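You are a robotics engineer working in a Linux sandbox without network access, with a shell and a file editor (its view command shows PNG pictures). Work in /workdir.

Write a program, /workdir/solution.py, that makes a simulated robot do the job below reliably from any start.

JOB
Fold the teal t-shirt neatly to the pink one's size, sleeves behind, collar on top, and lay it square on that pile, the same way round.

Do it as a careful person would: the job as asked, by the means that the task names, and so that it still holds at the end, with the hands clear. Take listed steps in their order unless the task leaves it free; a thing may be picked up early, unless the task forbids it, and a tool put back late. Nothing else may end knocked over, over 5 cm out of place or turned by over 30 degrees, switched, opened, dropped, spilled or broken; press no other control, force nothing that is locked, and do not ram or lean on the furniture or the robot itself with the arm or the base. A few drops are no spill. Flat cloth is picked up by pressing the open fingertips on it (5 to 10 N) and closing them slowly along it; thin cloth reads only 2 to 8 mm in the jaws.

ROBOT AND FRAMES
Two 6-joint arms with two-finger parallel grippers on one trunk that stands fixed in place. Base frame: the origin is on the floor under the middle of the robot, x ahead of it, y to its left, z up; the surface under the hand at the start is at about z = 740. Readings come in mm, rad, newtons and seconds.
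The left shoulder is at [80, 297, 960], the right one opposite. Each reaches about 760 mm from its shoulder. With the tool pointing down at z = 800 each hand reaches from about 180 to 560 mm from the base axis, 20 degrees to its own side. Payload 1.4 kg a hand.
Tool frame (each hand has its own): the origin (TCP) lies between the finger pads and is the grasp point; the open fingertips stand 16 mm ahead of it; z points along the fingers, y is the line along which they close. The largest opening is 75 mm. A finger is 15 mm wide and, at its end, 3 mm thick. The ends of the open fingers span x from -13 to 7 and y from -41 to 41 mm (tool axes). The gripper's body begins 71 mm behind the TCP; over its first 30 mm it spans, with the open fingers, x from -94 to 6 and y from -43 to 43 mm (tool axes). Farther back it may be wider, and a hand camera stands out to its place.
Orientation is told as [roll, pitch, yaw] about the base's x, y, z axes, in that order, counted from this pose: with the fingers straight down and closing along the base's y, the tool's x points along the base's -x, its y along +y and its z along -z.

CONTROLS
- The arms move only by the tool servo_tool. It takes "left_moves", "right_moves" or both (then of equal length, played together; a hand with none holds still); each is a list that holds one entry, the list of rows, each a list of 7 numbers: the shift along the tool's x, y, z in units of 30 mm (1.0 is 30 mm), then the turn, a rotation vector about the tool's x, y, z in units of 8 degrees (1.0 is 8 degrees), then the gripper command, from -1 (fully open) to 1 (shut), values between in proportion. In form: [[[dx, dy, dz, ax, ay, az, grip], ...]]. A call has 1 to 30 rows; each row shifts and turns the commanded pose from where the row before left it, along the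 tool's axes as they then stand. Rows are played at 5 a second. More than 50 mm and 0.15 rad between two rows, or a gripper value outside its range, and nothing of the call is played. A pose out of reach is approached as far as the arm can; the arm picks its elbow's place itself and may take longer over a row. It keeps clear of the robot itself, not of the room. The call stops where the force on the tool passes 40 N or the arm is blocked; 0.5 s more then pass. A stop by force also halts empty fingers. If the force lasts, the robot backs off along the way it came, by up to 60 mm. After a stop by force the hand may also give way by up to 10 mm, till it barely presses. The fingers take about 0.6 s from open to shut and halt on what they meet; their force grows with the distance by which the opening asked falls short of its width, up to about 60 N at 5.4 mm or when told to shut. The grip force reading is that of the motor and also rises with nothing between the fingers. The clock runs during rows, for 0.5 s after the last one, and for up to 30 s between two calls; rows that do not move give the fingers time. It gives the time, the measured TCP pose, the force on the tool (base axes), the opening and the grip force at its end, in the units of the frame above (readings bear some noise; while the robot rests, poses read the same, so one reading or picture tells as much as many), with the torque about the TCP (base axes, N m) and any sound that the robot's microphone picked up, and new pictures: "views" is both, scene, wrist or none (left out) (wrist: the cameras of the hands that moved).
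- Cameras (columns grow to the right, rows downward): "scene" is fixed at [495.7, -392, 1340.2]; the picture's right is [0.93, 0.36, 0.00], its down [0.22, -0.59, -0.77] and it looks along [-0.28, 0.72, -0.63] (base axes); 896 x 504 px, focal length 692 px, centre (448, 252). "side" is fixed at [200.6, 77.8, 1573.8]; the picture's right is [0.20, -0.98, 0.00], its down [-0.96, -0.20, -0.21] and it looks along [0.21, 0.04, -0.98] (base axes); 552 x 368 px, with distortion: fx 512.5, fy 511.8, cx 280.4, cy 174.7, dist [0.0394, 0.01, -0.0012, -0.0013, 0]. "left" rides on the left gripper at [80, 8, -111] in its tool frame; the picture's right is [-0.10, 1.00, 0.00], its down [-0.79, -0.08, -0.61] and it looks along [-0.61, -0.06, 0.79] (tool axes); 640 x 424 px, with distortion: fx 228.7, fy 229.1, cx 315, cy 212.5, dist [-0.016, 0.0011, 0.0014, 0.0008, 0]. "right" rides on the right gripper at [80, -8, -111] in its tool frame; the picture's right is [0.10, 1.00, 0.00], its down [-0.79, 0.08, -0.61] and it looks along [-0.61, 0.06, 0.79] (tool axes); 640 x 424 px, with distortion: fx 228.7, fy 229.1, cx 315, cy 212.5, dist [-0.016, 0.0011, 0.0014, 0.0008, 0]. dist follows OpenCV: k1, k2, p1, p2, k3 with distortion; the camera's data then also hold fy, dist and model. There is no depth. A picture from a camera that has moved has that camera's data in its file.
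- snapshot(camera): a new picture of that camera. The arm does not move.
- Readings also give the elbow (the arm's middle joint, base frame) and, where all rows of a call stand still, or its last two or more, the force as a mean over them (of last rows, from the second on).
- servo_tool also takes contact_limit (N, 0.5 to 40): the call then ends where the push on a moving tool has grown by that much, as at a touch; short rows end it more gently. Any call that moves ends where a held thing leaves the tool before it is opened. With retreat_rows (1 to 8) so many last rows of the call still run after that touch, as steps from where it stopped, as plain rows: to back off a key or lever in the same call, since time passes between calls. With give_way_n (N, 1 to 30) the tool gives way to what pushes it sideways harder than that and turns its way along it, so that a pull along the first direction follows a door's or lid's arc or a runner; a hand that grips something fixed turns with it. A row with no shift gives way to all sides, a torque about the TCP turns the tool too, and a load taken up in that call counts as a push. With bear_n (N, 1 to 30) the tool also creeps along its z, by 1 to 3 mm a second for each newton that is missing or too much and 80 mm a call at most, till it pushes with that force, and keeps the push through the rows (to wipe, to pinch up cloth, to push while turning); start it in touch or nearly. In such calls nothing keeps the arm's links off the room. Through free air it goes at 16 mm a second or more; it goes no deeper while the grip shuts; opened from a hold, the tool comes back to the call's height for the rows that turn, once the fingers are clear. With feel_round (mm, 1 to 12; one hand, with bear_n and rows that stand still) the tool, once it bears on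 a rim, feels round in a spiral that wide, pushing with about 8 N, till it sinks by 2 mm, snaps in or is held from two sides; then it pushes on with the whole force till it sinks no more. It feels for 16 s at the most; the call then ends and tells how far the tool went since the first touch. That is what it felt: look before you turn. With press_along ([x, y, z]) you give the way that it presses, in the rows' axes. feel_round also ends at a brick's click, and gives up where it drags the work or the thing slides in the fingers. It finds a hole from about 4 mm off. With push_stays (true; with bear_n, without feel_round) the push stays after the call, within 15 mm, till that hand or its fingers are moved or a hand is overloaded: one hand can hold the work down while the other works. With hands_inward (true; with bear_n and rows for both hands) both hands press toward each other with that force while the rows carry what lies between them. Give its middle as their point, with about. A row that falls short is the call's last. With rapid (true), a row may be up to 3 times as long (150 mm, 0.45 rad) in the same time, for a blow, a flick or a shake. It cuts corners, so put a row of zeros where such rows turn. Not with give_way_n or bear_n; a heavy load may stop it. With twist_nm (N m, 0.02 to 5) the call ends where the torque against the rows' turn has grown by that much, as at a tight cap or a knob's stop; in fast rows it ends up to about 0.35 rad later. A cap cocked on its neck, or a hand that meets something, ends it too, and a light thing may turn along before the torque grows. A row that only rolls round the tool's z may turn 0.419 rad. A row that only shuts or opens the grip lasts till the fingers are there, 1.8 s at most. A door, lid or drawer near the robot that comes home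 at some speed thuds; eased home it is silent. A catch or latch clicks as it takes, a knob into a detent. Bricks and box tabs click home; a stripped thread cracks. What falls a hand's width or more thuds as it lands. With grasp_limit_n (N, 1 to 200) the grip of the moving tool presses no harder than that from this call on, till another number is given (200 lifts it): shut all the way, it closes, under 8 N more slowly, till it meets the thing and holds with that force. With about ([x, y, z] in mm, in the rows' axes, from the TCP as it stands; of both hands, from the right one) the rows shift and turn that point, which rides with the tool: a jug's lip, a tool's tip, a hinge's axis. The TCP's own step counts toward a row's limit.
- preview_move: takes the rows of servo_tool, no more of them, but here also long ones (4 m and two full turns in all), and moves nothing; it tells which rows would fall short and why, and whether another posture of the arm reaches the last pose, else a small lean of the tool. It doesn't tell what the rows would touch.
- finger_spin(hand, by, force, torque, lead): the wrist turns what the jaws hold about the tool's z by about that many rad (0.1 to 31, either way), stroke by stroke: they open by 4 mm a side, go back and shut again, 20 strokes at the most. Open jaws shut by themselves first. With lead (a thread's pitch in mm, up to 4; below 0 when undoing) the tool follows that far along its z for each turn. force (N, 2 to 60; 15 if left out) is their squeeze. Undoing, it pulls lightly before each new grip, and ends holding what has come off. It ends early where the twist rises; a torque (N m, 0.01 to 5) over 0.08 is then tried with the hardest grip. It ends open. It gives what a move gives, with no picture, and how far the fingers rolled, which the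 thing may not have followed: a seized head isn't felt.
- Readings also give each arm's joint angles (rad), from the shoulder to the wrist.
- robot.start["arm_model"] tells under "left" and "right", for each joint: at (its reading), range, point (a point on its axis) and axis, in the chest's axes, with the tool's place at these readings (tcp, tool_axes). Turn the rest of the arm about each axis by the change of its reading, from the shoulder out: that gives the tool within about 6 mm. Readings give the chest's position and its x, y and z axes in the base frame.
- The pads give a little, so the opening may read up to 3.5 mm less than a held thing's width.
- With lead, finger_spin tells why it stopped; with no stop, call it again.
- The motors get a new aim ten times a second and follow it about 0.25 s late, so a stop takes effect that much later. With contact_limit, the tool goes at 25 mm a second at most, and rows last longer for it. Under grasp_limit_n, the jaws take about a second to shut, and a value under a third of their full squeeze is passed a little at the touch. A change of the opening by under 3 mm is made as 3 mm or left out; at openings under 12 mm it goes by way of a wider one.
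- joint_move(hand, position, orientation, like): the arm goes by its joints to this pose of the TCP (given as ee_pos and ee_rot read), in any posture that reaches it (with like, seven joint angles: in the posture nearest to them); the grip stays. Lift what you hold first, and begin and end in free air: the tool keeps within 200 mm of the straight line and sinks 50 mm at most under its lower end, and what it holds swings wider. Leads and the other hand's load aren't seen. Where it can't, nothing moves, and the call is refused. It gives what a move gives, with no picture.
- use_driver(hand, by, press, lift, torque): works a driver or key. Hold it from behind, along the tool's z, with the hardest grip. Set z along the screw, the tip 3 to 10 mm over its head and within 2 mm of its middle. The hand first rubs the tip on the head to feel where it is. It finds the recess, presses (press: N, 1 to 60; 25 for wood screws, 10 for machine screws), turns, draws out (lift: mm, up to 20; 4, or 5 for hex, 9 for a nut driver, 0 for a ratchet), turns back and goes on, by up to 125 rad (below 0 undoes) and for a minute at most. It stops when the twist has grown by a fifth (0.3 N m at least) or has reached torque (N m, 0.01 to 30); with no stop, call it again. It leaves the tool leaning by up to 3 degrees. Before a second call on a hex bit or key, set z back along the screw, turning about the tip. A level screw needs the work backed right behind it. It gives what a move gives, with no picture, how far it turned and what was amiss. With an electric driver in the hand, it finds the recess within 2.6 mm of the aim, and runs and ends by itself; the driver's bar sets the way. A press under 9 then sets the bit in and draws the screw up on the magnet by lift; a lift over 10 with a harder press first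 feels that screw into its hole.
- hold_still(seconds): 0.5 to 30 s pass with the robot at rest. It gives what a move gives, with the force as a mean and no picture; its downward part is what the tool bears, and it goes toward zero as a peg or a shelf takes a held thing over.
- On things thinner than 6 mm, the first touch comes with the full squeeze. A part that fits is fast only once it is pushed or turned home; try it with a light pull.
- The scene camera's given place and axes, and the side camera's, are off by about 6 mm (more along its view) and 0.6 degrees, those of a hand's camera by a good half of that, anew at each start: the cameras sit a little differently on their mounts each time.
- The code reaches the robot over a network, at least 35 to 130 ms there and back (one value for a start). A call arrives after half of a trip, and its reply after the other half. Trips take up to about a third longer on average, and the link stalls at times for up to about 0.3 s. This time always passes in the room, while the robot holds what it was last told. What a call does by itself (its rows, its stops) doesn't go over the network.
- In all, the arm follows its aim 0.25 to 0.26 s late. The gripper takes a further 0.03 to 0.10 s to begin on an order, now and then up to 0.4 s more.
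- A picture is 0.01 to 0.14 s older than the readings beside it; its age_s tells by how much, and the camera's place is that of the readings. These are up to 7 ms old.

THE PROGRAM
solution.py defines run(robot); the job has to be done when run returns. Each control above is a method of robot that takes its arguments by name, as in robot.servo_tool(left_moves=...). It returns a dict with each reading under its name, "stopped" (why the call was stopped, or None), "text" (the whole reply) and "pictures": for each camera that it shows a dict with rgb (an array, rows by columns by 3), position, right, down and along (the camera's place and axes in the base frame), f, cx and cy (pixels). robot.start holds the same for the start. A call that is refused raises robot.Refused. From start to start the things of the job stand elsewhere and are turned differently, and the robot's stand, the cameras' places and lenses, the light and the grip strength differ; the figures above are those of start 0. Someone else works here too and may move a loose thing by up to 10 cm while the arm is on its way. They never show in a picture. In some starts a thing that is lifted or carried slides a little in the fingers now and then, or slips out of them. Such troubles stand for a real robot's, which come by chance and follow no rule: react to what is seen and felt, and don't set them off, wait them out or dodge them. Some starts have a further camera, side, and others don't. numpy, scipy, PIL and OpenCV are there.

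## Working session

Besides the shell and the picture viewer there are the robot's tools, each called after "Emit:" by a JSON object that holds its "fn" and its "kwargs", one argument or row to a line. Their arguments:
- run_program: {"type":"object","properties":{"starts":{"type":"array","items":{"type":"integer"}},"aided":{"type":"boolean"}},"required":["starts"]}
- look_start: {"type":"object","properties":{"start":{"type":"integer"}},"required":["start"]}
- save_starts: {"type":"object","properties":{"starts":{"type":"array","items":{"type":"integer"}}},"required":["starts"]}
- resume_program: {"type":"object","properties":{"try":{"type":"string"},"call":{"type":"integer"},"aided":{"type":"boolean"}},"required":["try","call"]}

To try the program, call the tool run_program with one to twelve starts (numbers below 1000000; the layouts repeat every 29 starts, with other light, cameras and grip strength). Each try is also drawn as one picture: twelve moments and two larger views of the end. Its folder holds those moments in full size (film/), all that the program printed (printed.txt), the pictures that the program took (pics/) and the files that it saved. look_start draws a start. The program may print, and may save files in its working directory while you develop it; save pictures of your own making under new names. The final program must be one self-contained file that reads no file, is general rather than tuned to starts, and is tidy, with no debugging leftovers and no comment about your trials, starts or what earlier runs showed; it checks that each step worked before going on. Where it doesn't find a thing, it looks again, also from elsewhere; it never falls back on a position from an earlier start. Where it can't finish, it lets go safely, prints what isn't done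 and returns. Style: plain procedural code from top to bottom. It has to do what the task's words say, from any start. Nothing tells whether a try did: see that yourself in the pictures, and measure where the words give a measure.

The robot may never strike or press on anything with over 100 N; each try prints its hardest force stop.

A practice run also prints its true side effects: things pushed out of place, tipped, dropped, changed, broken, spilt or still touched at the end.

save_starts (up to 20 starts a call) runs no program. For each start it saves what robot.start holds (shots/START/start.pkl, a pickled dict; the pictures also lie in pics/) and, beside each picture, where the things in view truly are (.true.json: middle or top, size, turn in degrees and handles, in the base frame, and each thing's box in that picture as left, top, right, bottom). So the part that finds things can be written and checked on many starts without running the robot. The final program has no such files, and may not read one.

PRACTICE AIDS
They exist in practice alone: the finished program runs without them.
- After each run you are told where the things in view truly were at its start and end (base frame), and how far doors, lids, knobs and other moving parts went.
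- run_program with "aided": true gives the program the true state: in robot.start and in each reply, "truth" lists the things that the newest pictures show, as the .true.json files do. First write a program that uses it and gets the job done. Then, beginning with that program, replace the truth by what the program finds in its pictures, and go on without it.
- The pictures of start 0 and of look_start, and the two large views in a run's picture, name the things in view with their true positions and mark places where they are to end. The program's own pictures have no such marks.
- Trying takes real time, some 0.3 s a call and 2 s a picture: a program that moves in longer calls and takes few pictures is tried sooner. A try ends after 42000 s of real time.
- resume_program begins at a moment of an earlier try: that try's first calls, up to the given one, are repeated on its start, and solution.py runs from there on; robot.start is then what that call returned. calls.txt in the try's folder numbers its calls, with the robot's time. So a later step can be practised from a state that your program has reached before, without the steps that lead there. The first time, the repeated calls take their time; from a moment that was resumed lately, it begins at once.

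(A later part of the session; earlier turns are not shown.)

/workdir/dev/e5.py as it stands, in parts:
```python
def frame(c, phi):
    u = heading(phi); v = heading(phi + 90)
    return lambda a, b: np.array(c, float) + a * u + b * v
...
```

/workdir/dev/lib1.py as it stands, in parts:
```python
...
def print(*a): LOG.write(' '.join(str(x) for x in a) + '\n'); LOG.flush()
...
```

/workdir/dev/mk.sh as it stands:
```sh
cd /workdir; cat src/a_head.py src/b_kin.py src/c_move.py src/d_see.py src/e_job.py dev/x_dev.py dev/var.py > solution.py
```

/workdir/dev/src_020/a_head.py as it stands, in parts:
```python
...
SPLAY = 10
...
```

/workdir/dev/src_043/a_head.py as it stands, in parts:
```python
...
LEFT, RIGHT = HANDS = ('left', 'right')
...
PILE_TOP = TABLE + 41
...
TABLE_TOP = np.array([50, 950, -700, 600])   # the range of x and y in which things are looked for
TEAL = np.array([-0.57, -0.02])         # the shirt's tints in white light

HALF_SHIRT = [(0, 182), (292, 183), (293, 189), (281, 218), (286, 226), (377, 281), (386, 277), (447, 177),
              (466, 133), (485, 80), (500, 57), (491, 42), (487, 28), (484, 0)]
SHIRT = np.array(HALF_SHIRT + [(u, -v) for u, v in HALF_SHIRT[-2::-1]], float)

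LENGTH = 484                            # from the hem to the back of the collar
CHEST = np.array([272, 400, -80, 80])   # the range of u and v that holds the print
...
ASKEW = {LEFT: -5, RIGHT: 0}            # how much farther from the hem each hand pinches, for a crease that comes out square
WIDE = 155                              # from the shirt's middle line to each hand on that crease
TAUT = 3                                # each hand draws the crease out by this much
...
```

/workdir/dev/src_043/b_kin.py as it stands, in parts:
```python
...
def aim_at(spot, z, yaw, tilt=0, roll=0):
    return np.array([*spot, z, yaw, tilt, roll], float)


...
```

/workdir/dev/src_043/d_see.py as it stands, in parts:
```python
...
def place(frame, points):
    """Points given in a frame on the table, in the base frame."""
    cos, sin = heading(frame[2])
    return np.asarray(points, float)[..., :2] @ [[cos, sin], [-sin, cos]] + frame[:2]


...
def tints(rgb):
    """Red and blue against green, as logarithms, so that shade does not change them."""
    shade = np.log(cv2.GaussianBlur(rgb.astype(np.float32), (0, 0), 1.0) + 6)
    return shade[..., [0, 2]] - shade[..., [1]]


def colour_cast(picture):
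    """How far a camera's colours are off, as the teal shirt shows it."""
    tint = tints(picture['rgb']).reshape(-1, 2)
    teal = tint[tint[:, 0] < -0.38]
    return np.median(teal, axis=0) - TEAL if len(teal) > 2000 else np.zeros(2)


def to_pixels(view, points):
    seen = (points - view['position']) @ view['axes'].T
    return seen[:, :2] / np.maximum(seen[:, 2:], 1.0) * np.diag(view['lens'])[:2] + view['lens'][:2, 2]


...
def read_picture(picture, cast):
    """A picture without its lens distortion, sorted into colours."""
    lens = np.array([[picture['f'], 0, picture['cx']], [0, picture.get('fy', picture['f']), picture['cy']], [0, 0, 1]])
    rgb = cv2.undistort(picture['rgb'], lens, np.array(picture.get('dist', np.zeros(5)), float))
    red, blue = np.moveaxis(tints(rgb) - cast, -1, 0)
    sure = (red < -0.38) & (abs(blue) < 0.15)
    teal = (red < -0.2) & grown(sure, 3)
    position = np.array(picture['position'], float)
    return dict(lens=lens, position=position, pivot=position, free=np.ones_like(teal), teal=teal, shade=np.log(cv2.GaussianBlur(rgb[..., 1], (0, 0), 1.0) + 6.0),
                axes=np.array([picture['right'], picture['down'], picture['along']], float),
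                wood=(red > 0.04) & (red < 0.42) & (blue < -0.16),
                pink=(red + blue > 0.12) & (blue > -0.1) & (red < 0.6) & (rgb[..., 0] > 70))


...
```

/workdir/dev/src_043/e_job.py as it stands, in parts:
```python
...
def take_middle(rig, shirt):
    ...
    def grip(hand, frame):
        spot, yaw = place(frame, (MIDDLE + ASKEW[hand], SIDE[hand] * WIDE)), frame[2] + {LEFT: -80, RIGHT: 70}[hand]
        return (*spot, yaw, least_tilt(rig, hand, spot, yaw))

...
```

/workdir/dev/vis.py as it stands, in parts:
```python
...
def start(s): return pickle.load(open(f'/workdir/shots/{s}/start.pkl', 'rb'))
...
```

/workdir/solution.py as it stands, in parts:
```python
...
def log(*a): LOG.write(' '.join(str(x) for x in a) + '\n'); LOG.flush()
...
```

Emit:
{"fn": "save_starts", "kwargs": {
  "starts": [5040,5041,5042,5043,5044,5045,5046,5047,5048,5049,5050,5051,5052,5053,5054,5055,5056,5057,5058,5059]
}}

```text
shots/5040: start.pkl, pics/000_scene.true.json, pics/000_right.true.json, pics/000_left.true.json, pics/000_side.true.json
shots/5041: start.pkl, pics/000_scene.true.json, pics/000_right.true.json, pics/000_left.true.json, pics/000_side.true.json
shots/5042: start.pkl, pics/000_scene.true.json, pics/000_right.true.json, pics/000_left.true.json, pics/000_side.true.json
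shots/5043: start.pkl, pics/000_scene.true.json, pics/000_right.true.json, pics/000_left.true.json, pics/000_side.true.json
shots/5044: start.pkl, pics/000_scene.true.json, pics/000_right.true.json, pics/000_left.true.json, pics/000_side.true.json
shots/5045: start.pkl, pics/000_scene.true.json, pics/000_right.true.json, pics/000_left.true.json, pics/000_side.true.json
shots/5046: start.pkl, pics/000_scene.true.json, pics/000_right.true.json, pics/000_left.true.json, pics/000_side.true.json
shots/5047: start.pkl, pics/000_scene.true.json, pics/000_right.true.json, pics/000_left.true.json, pics/000_side.true.json
shots/5048: start.pkl, pics/000_scene.true.json, pics/000_right.true.json, pics/000_left.true.json, pics/000_side.true.json
shots/5049: start.pkl, pics/000_scene.true.json, pics/000_right.true.json, pics/000_left.true.json, pics/000_side.true.json
shots/5050: start.pkl, pics/000_scene.true.json, pics/000_right.true.json, pics/000_left.true.json, pics/000_side.true.json
shots/5051: start.pkl, pics/000_scene.true.json, pics/000_right.true.json, pics/000_left.true.json, pics/000_side.true.json
shots/5052: start.pkl, pics/000_scene.true.json, pics/000_right.true.json, pics/000_left.true.json, pics/000_side.true.json
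shots/5053: start.pkl, pics/000_scene.true.json, pics/000_right.true.json, pics/000_left.true.json, pics/000_side.true.json
shots/5054: start.pkl, pics/000_scene.true.json, pics/000_right.true.json, pics/000_left.true.json, pics/000_side.true.json
shots/5055: start.pkl, pics/000_scene.true.json, pics/000_right.true.json, pics/000_left.true.json, pics/000_side.true.json
shots/5056: start.pkl, pics/000_scene.true.json, pics/000_right.true.json, pics/000_left.true.json, pics/000_side.true.json
shots/5057: start.pkl, pics/000_scene.true.json, pics/000_right.true.json, pics/000_left.true.json, pics/000_side.true.json
shots/5058: start.pkl, pics/000_scene.true.json, pics/000_right.true.json, pics/000_left.true.json, pics/000_side.true.json
shots/5059: start.pkl, pics/000_scene.true.json, pics/000_right.true.json, pics/000_left.true.json, pics/000_side.true.json
```

```bash
cd /workdir; cat > /tmp/c3.py <<'E'
import cv2,glob,numpy as np,sys,os,re,pickle
src=''.join(open('src/'+f).read() for f in ('a_head.py','b_kin.py','c_move.py','d_see.py','e_job.py')); exec(src)
np.set_printoptions(precision=2,suppress=True,linewidth=200)
seen={}
for d in sorted(glob.glob('runs/*_start*'))+sorted(glob.glob('shots/*')):
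    s=int(re.findall(r'(\d+)$',d)[0])
    if s not in seen and os.path.exists(d+'/pics/000_left.png'): seen[s]=d
print(len(seen)); pickle.dump(seen,open('/tmp/seen.pkl','wb'))
def new(rgb):
    tint = tints(rgb).reshape(-1, 2)
    grey = np.median(tint, axis=0)
    teal = tint[tint[:, 0] < grey[0] - 0.35]
    return grey,np.median(teal, axis=0) - TEAL, len(teal)
rows=[]
for s,d in sorted(seen.items()):
    for c in ('left','right','scene'):
        rgb=cv2.imread(d+'/pics/000_%s.png'%c)[...,::-1]
        g,cast,n=new(rgb); t=tints(rgb)-cast
        wood=(t[...,0]>0.04)&(t[...,0]<0.42)&(t[...,1]<-0.16); teal=(t[...,0]<-0.38)
        rows.append((s,c,*cast,*(cast-colour_cast({'rgb':rgb})),*(g-cast),n,*np.median(t[wood],axis=0),np.median(rgb[...,1][teal]),np.median(rgb[...,1][wood]),t[teal][:,0].std()))
for c in ('left','right','scene'):
    a=np.array([r[2:] for r in rows if r[1]==c]); ss=[r[0] for r in rows if r[1]==c]
    print(c,'cast2 d_old2 grey-cast2 n wood2 tealG woodG sd'); print(a.mean(0),a.std(0),a.min(0),a.max(0),sep='\n')
    for i in np.argsort(-np.linalg.norm(a[:,:2],axis=1))[:6]: print('  ',ss[i],a[i])
    print('  dark',[(ss[i],a[i,9]) for i in np.argsort(a[:,9])[:4]],'bright',[(ss[i],a[i,9]) for i in np.argsort(-a[:,9])[:4]])
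E
python3 /tmp/c3.py
```

```text
113
left cast2 d_old2 grey-cast2 n wood2 tealG woodG sd
[   -0.01    -0.03     0.      -0.       0.02    -0.06 54344.7      0.19    -0.32   118.65   115.43     0.04]
[    0.03     0.03     0.       0.       0.01     0.01 10361.96     0.01     0.      14.66    14.11     0.  ]
[   -0.11    -0.11    -0.      -0.       0.01    -0.08 29498.       0.17    -0.33    67.      67.       0.03]
[    0.08     0.04     0.       0.       0.06    -0.05 68769.       0.24    -0.3    158.     155.       0.04]
   5046 [    0.05    -0.11     0.      -0.       0.02    -0.07 55081.       0.18    -0.32   131.     120.       0.04]
   4 [   -0.11     0.03    -0.       0.       0.06    -0.05 47044.       0.24    -0.33    67.      67.       0.04]
   5017 [    0.08    -0.07     0.      -0.       0.02    -0.08 45076.       0.18    -0.32   110.      93.       0.04]
   5048 [    0.04    -0.09     0.      -0.       0.02    -0.07 55419.       0.19    -0.31   124.     122.       0.03]
   5058 [    0.04    -0.09     0.      -0.       0.01    -0.05 67893.       0.18    -0.32   133.     130.       0.03]
   5042 [    0.01    -0.09     0.      -0.       0.03    -0.08 30231.       0.19    -0.32   115.     103.       0.04]
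  dark [(4, np.float64(67.0)), (5015, np.float64(95.0)), (280, np.float64(98.0)), (255, np.float64(99.0))] bright [(5022, np.float64(158.0)), (20, np.float64(155.0)), (5026, np.float64(147.0)), (278, np.float64(145.0))]
right cast2 d_old2 grey-cast2 n wood2 tealG woodG sd
[    0.01    -0.03    -0.      -0.       0.01    -0.05 47026.99     0.17    -0.31   116.2    113.76     0.04]
[   0.05    0.04    0.05    0.      0.01    0.01 9720.48    0.01    0.01   13.42   15.36    0.  ]
[   -0.41    -0.14    -0.52    -0.      -0.02    -0.08 25946.       0.14    -0.33    84.      80.       0.04]
[    0.1      0.22     0.       0.       0.03    -0.03 67505.       0.19    -0.29   154.     153.       0.05]
   283 [   -0.41     0.22    -0.52    -0.       0.03    -0.06 41398.       0.19    -0.31   117.     110.       0.05]
   252 [    0.1     -0.11     0.      -0.       0.      -0.05 45966.       0.16    -0.31   128.     132.       0.04]
   244 [    0.06    -0.14     0.      -0.       0.02    -0.04 49772.       0.19    -0.32   107.     104.       0.04]
   5034 [    0.04    -0.14     0.      -0.       0.01    -0.07 47497.       0.17    -0.31    99.      94.       0.04]
   11 [    0.1     -0.09     0.      -0.      -0.01    -0.05 48308.       0.16    -0.31   107.     103.       0.04]
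   262 [    0.08    -0.11     0.      -0.      -0.      -0.04 64423.       0.16    -0.31   115.     127.       0.04]
  dark [(5030, np.float64(84.0)), (258, np.float64(90.0)), (5047, np.float64(94.0)), (251, np.float64(94.0))] bright [(20, np.float64(154.0)), (5042, np.float64(150.0)), (5046, np.float64(145.0)), (21, np.float64(141.0))]
scene cast2 d_old2 grey-cast2 n wood2 tealG woodG sd
[    0.02    -0.03     0.      -0.      -0.01    -0.04 81634.15     0.17    -0.32   125.41   118.36     0.03]
[    0.04     0.04     0.       0.       0.03     0.01 11530.5      0.02     0.02    14.14    16.14     0.  ]
[   -0.09    -0.15    -0.      -0.      -0.07    -0.06 41271.       0.12    -0.35    92.      86.       0.02]
[     0.14      0.05      0.        0.        0.05     -0.02 106957.        0.21     -0.28    161.      163.        0.04]
   5034 [    0.14    -0.15     0.      -0.      -0.05    -0.04 84848.       0.14    -0.33   122.      88.       0.03]
   5058 [    0.11    -0.11     0.      -0.      -0.02    -0.03 84683.       0.16    -0.34   137.     127.       0.03]
   238 [    0.07    -0.12     0.      -0.      -0.04    -0.04 87143.       0.15    -0.34   121.     106.       0.03]
   244 [    0.11    -0.08     0.      -0.      -0.07    -0.03 84369.       0.13    -0.34   122.     112.       0.04]
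   5046 [    0.07    -0.11     0.      -0.      -0.01    -0.03 71587.       0.16    -0.33   161.     163.       0.03]
   5037 [    0.09    -0.09     0.      -0.      -0.05    -0.04 84865.       0.13    -0.33   147.     112.       0.03]
  dark [(280, np.float64(92.0)), (5032, np.float64(96.0)), (19, np.float64(99.0)), (16, np.float64(102.0))] bright [(5043, np.float64(161.0)), (5046, np.float64(161.0)), (5040, np.float64(154.0)), (21, np.float64(153.0))]
```

```bash
cd /workdir; python3 - <<'E'
p='src/d_see.py'; s=open(p).read()
old=s[s.index('def colour_cast'):s.index('def to_pixels')]
new='''def colour_cast(picture):
    """How far a camera's colours are off: roughly as the grey room shows it, and better by the teal shirt."""
    tint = tints(picture['rgb']).reshape(-1, 2)
    grey = np.median(tint, axis=0)
    teal = tint[tint[:, 0] < grey[0] - 0.35]
    return np.median(teal, axis=0) - TEAL if len(teal) > 2000 else grey - GREY


'''
s=s.replace(old,new)
s=s.replace("(rgb[..., 0] > 70))","(rgb[..., 0] > 70 * np.exp(cast[0])))")
open(p,'w').write(s)
p='src/a_head.py'; s=open(p).read()
s=s.replace("TEAL = np.array([-0.57, -0.02])         # the shirt's tints in white light\n","TEAL = np.array([-0.57, -0.02])         # the shirt's tints in white light\nGREY = np.array([0.01, -0.05])          # and those of the room\n")
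open(p,'w').write(s)
E
cat > /tmp/c4.py <<'E'
import cv2,glob,numpy as np,sys,os,re,pickle,json
src=''.join(open('src/'+f).read() for f in ('a_head.py','b_kin.py','c_move.py','d_see.py','e_job.py')); exec(src)
def load(f,gain=None):
    p=json.load(open(f[:-4]+'.json')); rgb=cv2.imread(f)[...,::-1]
    if gain is not None: rgb=np.clip(rgb*np.array(gain)+np.random.randn(*rgb.shape)*3,0,255).astype(np.uint8)
    p['rgb']=np.ascontiguousarray(rgb); return p
def paint(p,cast):
    v=read_picture(p,cast); o=np.zeros_like(p['rgb']); o[v['wood']]=(0,140,255); o[v['pink']]=(255,0,255); o[v['teal']]=(255,255,0)
    return cv2.resize(o,(384,254))
d='runs/043_start283/pics/'; cast=colour_cast(load(d+'000_right.png')); print(cast)
rows=[np.hstack([paint(load(f),cast) for f in sorted(glob.glob(d+'*right.png'))[2:7]])]
d='runs/043_start267/pics/'; fs=sorted(glob.glob(d+'*right.png')); print([f[-13:] for f in fs])
pick=[fs[i] for i in (1,8,9,-4,-2)]
rows.append(np.hstack([cv2.resize(load(f)['rgb'][...,::-1],(384,254)) for f in pick]))
for g in (None,(0.66,1,1.25),(1.4,1,0.7),(0.5,0.5,0.5),(1.5,1.5,1.5)):
    cast=colour_cast(load(d+'000_right.png',g)); print(g,cast)
    rows.append(np.hstack([paint(load(f,g),cast) for f in pick]))
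cv2.imwrite('/tmp/a.png',np.vstack(rows))
E
cat runs/043_start283/pics/004_right.json | head -c 600; python3 /tmp/c4.py
```

```text
{"position": [203.1, -125.5, 1122.4], "right": [-0.2367, 0.9695, 0.0627], "down": [0.7662, 0.1466, 0.6258], "along": [0.5975, 0.1962, -0.7775], "f": 228.7, "cx": 315.0, "cy": 212.5, "fy": 229.1, "dist": [-0.016, 0.0011, 0.0014, 0.0008, 0], "model": "radial", "age_s": 0.109}[-0.4087184   0.22040441]
['000_right.png', '004_right.png', '024_right.png', '026_right.png', '029_right.png', '032_right.png', '034_right.png', '039_right.png', '041_right.png', '045_right.png', '067_right.png', '083_right.png', '096_right.png', '097_right.png', '098_right.png', '104_right.png', '106_right.png', '107_right.png', '119_right.png', '120_right.png', '121_right.png', '126_right.png', '128_right.png', '129_right.png', '140_right.png', '143_right.png', '144_right.png']
None [-0.01536053 -0.0094714 ]
(0.66, 1, 1.25) [-0.38333052  0.20193722]
(1.4, 1, 0.7) [ 0.29326159 -0.34582804]
(0.5, 0.5, 0.5) [ 0.02410919 -0.01064179]
(1.5, 1.5, 1.5) [-0.03212946 -0.01122187]
```

View /tmp/a.png

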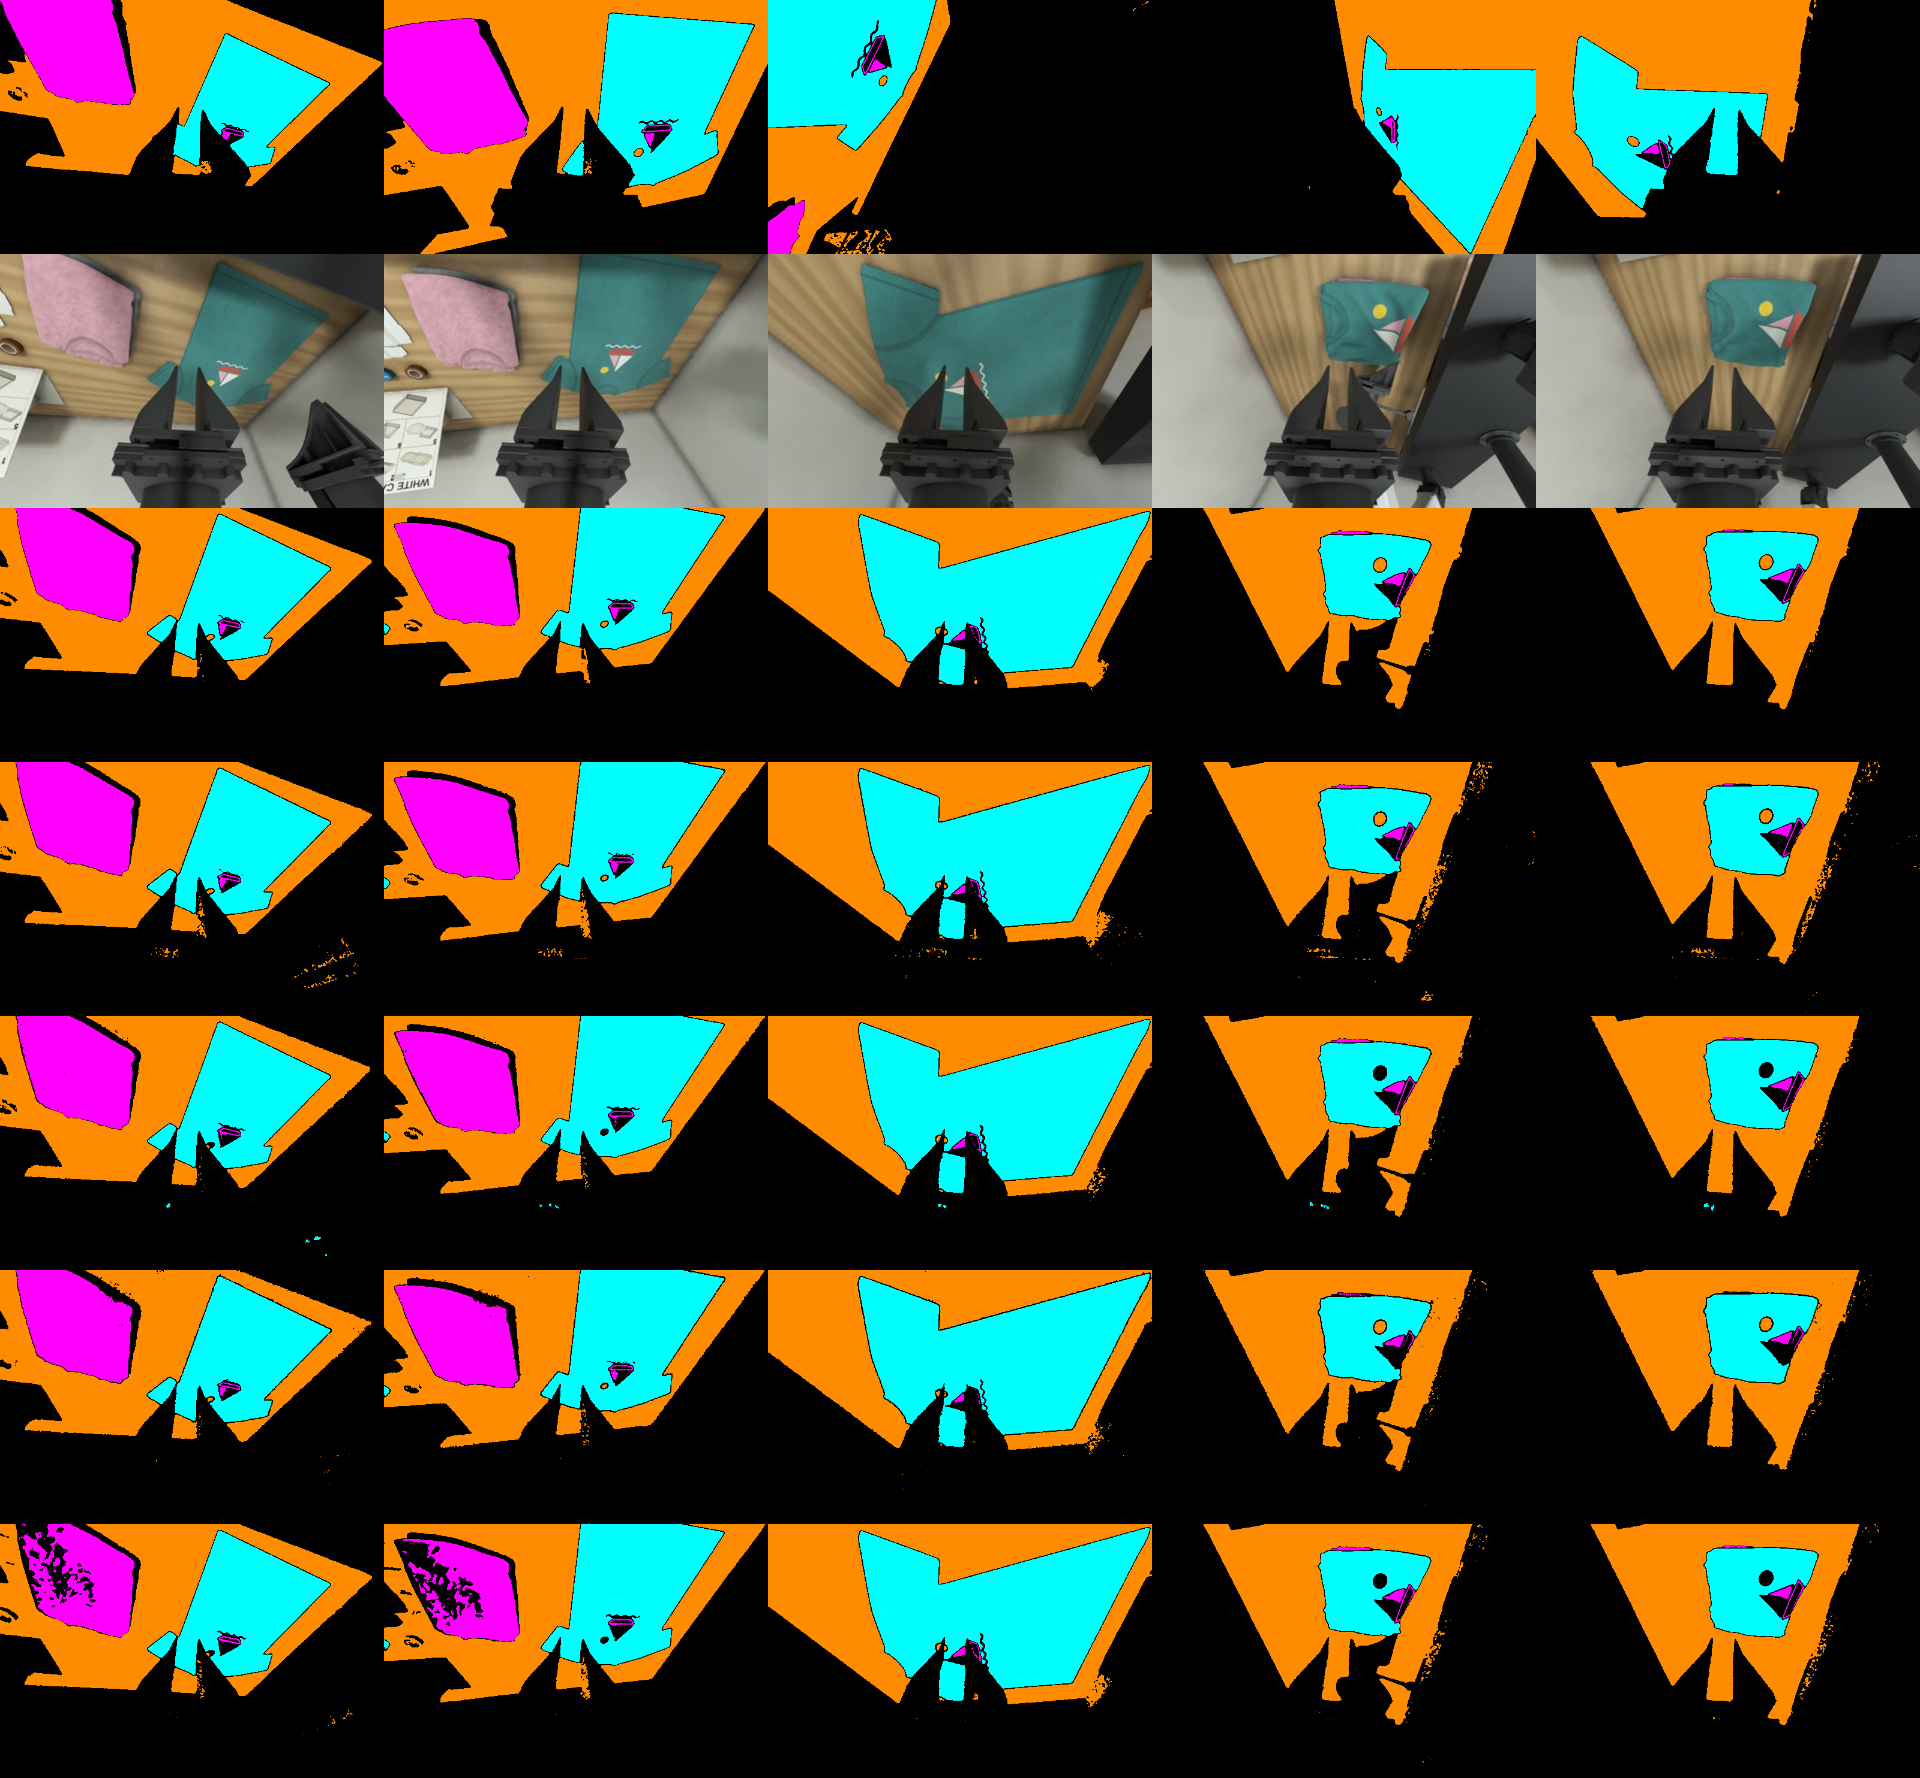

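```bash
cd /workdir; awk 'length>130{print FILENAME":"FNR": "length": "$0}' src/*.py; cat dev/mk.sh; cat dev/dryall.sh; python3 -m pyflakes --version
```

```text
src/a_head.py:46: 139:           RIGHT: [(337, -134, 923, -12, -15, -8), (310, 130, 989, -18, 44, -68), (263, -27, 943, 36, 35, 67), (287, -44, 910, 79, -10, 3)]}
src/a_head.py:60: 133: DRAW = 32                               # after a pleat it is drawn ahead by this much as it touches down, lest its crease curl under
src/d_see.py:67: 161:     return dict(lens=lens, position=position, pivot=position, free=np.ones_like(teal), teal=teal, shade=np.log(cv2.GaussianBlur(rgb[..., 1], (0, 0), 1.0) + 6.0),
src/d_see.py:188: 131:         shape = cv2.fillPoly(np.zeros((141, 141), np.uint8), [(place(frame, SHIRT)[:, ::-1] / 5 + 70).round().astype(np.int32)], 1)
src/e_job.py:170: 142:         return {h: aim_at(place(frame, (u, SIDE[h] * (WIDE + TAUT))), TABLE + height, frame[2] + {LEFT: -80, RIGHT: 70}[h], 5) for h in HANDS}
src/e_job.py:184: 137:     Returns where they hold it, as u from the middle of its length, and how far the line between them is turned from the crease's normal.
src/e_job.py:229: 153:         return {h: aim_at(place(frame, (held[h] + u, v - (h == RIGHT) * lead)), PILE_TOP + height, frame[2] + turns[h][0], *turns[h][1:]) for h in HANDS}
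src/e_job.py:254: 138:         return {h: np.r_[start[h][:2] + way * (end[h] - start[h])[:2], z, start[h][3:] + turned * (end[h] - start[h])[3:]] for h in HANDS}
src/e_job.py:343: 132:     first, middle, last = (np.array([side[abs(side[:, 1] - at) < 25, 0].max(initial=-50) for side in sides]) for at in (-70, 0, 70))
cd /workdir; cat src/a_head.py src/b_kin.py src/c_move.py src/d_see.py src/e_job.py dev/x_dev.py dev/var.py > solution.py
for s in "$@"; do (mkdir -p /tmp/dry/d$s; cd /tmp/dry/d$s; python3 /workdir/dev/dry3.py $s 2>&1 | grep '<<<\|Not\|Error' | cut -c1-150; echo $s $(grep widest log.txt | tail -1)) > /tmp/dry/o$s.txt & 
while [ $(jobs -r | wc -l) -ge 8 ]; do sleep 1; done; done; wait; for s in "$@"; do cat /tmp/dry/o$s.txt; done
python3.13: No module named pyflakes
```

```bash
cd /workdir; python3 - <<'E'
def sub(p,*pairs):
    s=open(p).read()
    for a,b in pairs:
        assert s.count(a)==1,(p,a,s.count(a)); s=s.replace(a,b)
    open(p,'w').write(s)
sub('src/a_head.py',
 ("(263, -27, 943, 36, 35, 67), (287, -44, 910, 79, -10, 3)]}","(263, -27, 943, 36, 35, 67),\n                  (287, -44, 910, 79, -10, 3)]}"),
 ("# after a pleat it is drawn ahead by this much as it touches down, lest its crease curl under","# after a pleat it is drawn ahead this far as it lands, lest its crease curl under"),
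 ("WIDE = 155  ","SPLAY = {LEFT: -80, RIGHT: 70}          # each hand's yaw against the shirt while it holds that crease\nWIDE = 155  "),
 ("SHIRT = np.array(HALF_SHIRT + [(u, -v) for u, v in HALF_SHIRT[-2::-1]], float)\n\n","SHIRT = np.array(HALF_SHIRT + [(u, -v) for u, v in HALF_SHIRT[-2::-1]], float)   # the flat shirt's outline\n"))
sub('src/d_see.py',
 ("""    return dict(lens=lens, position=position, pivot=position, free=np.ones_like(teal), teal=teal, shade=np.log(cv2.GaussianBlur(rgb[..., 1], (0, 0), 1.0) + 6.0),
                axes=np.array([picture['right'], picture['down'], picture['along']], float),
""","""    axes = np.array([picture['right'], picture['down'], picture['along']], float)
    return dict(lens=lens, position=position, pivot=position, axes=axes, free=np.ones_like(teal), teal=teal,
                shade=np.log(cv2.GaussianBlur(rgb[..., 1], (0, 0), 1.0) + 6.0),
"""),
 ("""        shape = cv2.fillPoly(np.zeros((141, 141), np.uint8), [(place(frame, SHIRT)[:, ::-1] / 5 + 70).round().astype(np.int32)], 1)
""","""        corners = (place(frame, SHIRT)[:, ::-1] / 5 + 70).round().astype(np.int32)
        shape = cv2.fillPoly(np.zeros((141, 141), np.uint8), [corners], 1)
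"""))
sub('src/e_job.py',
 ("frame[2] + {LEFT: -80, RIGHT: 70}[hand]","frame[2] + SPLAY[hand]"),
 ("frame[2] + {LEFT: -80, RIGHT: 70}[h], 5)","frame[2] + SPLAY[h], 5)"),
 ("Returns where they hold it, as u from the middle of its length, and how far the line between them is turned from the crease's normal.",
  "Returns where they hold it, as u from the middle of its length; and the turn of the line between them against the shirt."),
 ("""        return {h: aim_at(place(frame, (held[h] + u, v - (h == RIGHT) * lead)), PILE_TOP + height, frame[2] + turns[h][0], *turns[h][1:]) for h in HANDS}
""","""        spots = {LEFT: place(frame, (held[LEFT] + u, v)), RIGHT: place(frame, (held[RIGHT] + u, v - lead))}
        return {h: aim_at(spots[h], PILE_TOP + height, frame[2] + turns[h][0], *turns[h][1:]) for h in HANDS}
"""),
 ("""        return {h: np.r_[start[h][:2] + way * (end[h] - start[h])[:2], z, start[h][3:] + turned * (end[h] - start[h])[3:]] for h in HANDS}
""","""        change = {h: end[h] - start[h] for h in HANDS}
        return {h: np.r_[start[h][:2] + way * change[h][:2], z, start[h][3:] + turned * change[h][3:]] for h in HANDS}
"""),
 ("""    first, middle, last = (np.array([side[abs(side[:, 1] - at) < 25, 0].max(initial=-50) for side in sides]) for at in (-70, 0, 70))
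""","""    first, middle, last = (np.array([side[abs(side[:, 1] - at) < 25, 0].max(initial=-50) for side in sides])
                           for at in (-70, 0, 70))
"""))
E
awk 'length>130{print FILENAME":"FNR": "length}' src/*.py; bash dev/mk.sh; bash dev/dryall.sh 12 27 2 | cut -c1-140; FORCE=1 bash dev/dryall.sh 6 22 | cut -c1-140
cat > dev/final.sh <<'E'
cd /workdir; cat src/a_head.py src/b_kin.py src/c_move.py src/d_see.py src/e_job.py > solution.py
E
bash dev/final.sh; python3 -c "import solution"; grep -n "open(\|pickle\|log(" solution.py; rm -rf dev/src_044; cp -r src dev/src_044
```

```text
12 = widest_swing -87.0 [-30, -30, -30, -30, -30, -26, -28, 0, 0] draw (0,) trim [0. 0. 0.]
27 = widest_swing -87.0 [-20, -24, -26, -24, -16, 10, 6, 0, 0] draw (0,) trim [1.1 0. 0. ]
2 = widest_swing -79.0 [-30, -30, -30, -30, -30, -6, -8, 0, 0] draw (0,) trim [0.4 0. 0. ]
6 = widest_swing -65.0 [-26, -26, -30, -30, -26, -18, -18, 0, 0] draw (32,) trim [ 8.1 -22. -19.8]
22 = widest_swing -65.0 [-30, -30, -30, -30, -30, -18, -20, 0, 0] draw (32,) trim [ 7.9 -22. -21.7]
341:    shade = np.log(cv2.GaussianBlur(rgb.astype(np.float32), (0, 0), 1.0) + 6)
373:                shade=np.log(cv2.GaussianBlur(rgb[..., 1], (0, 0), 1.0) + 6.0),
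```

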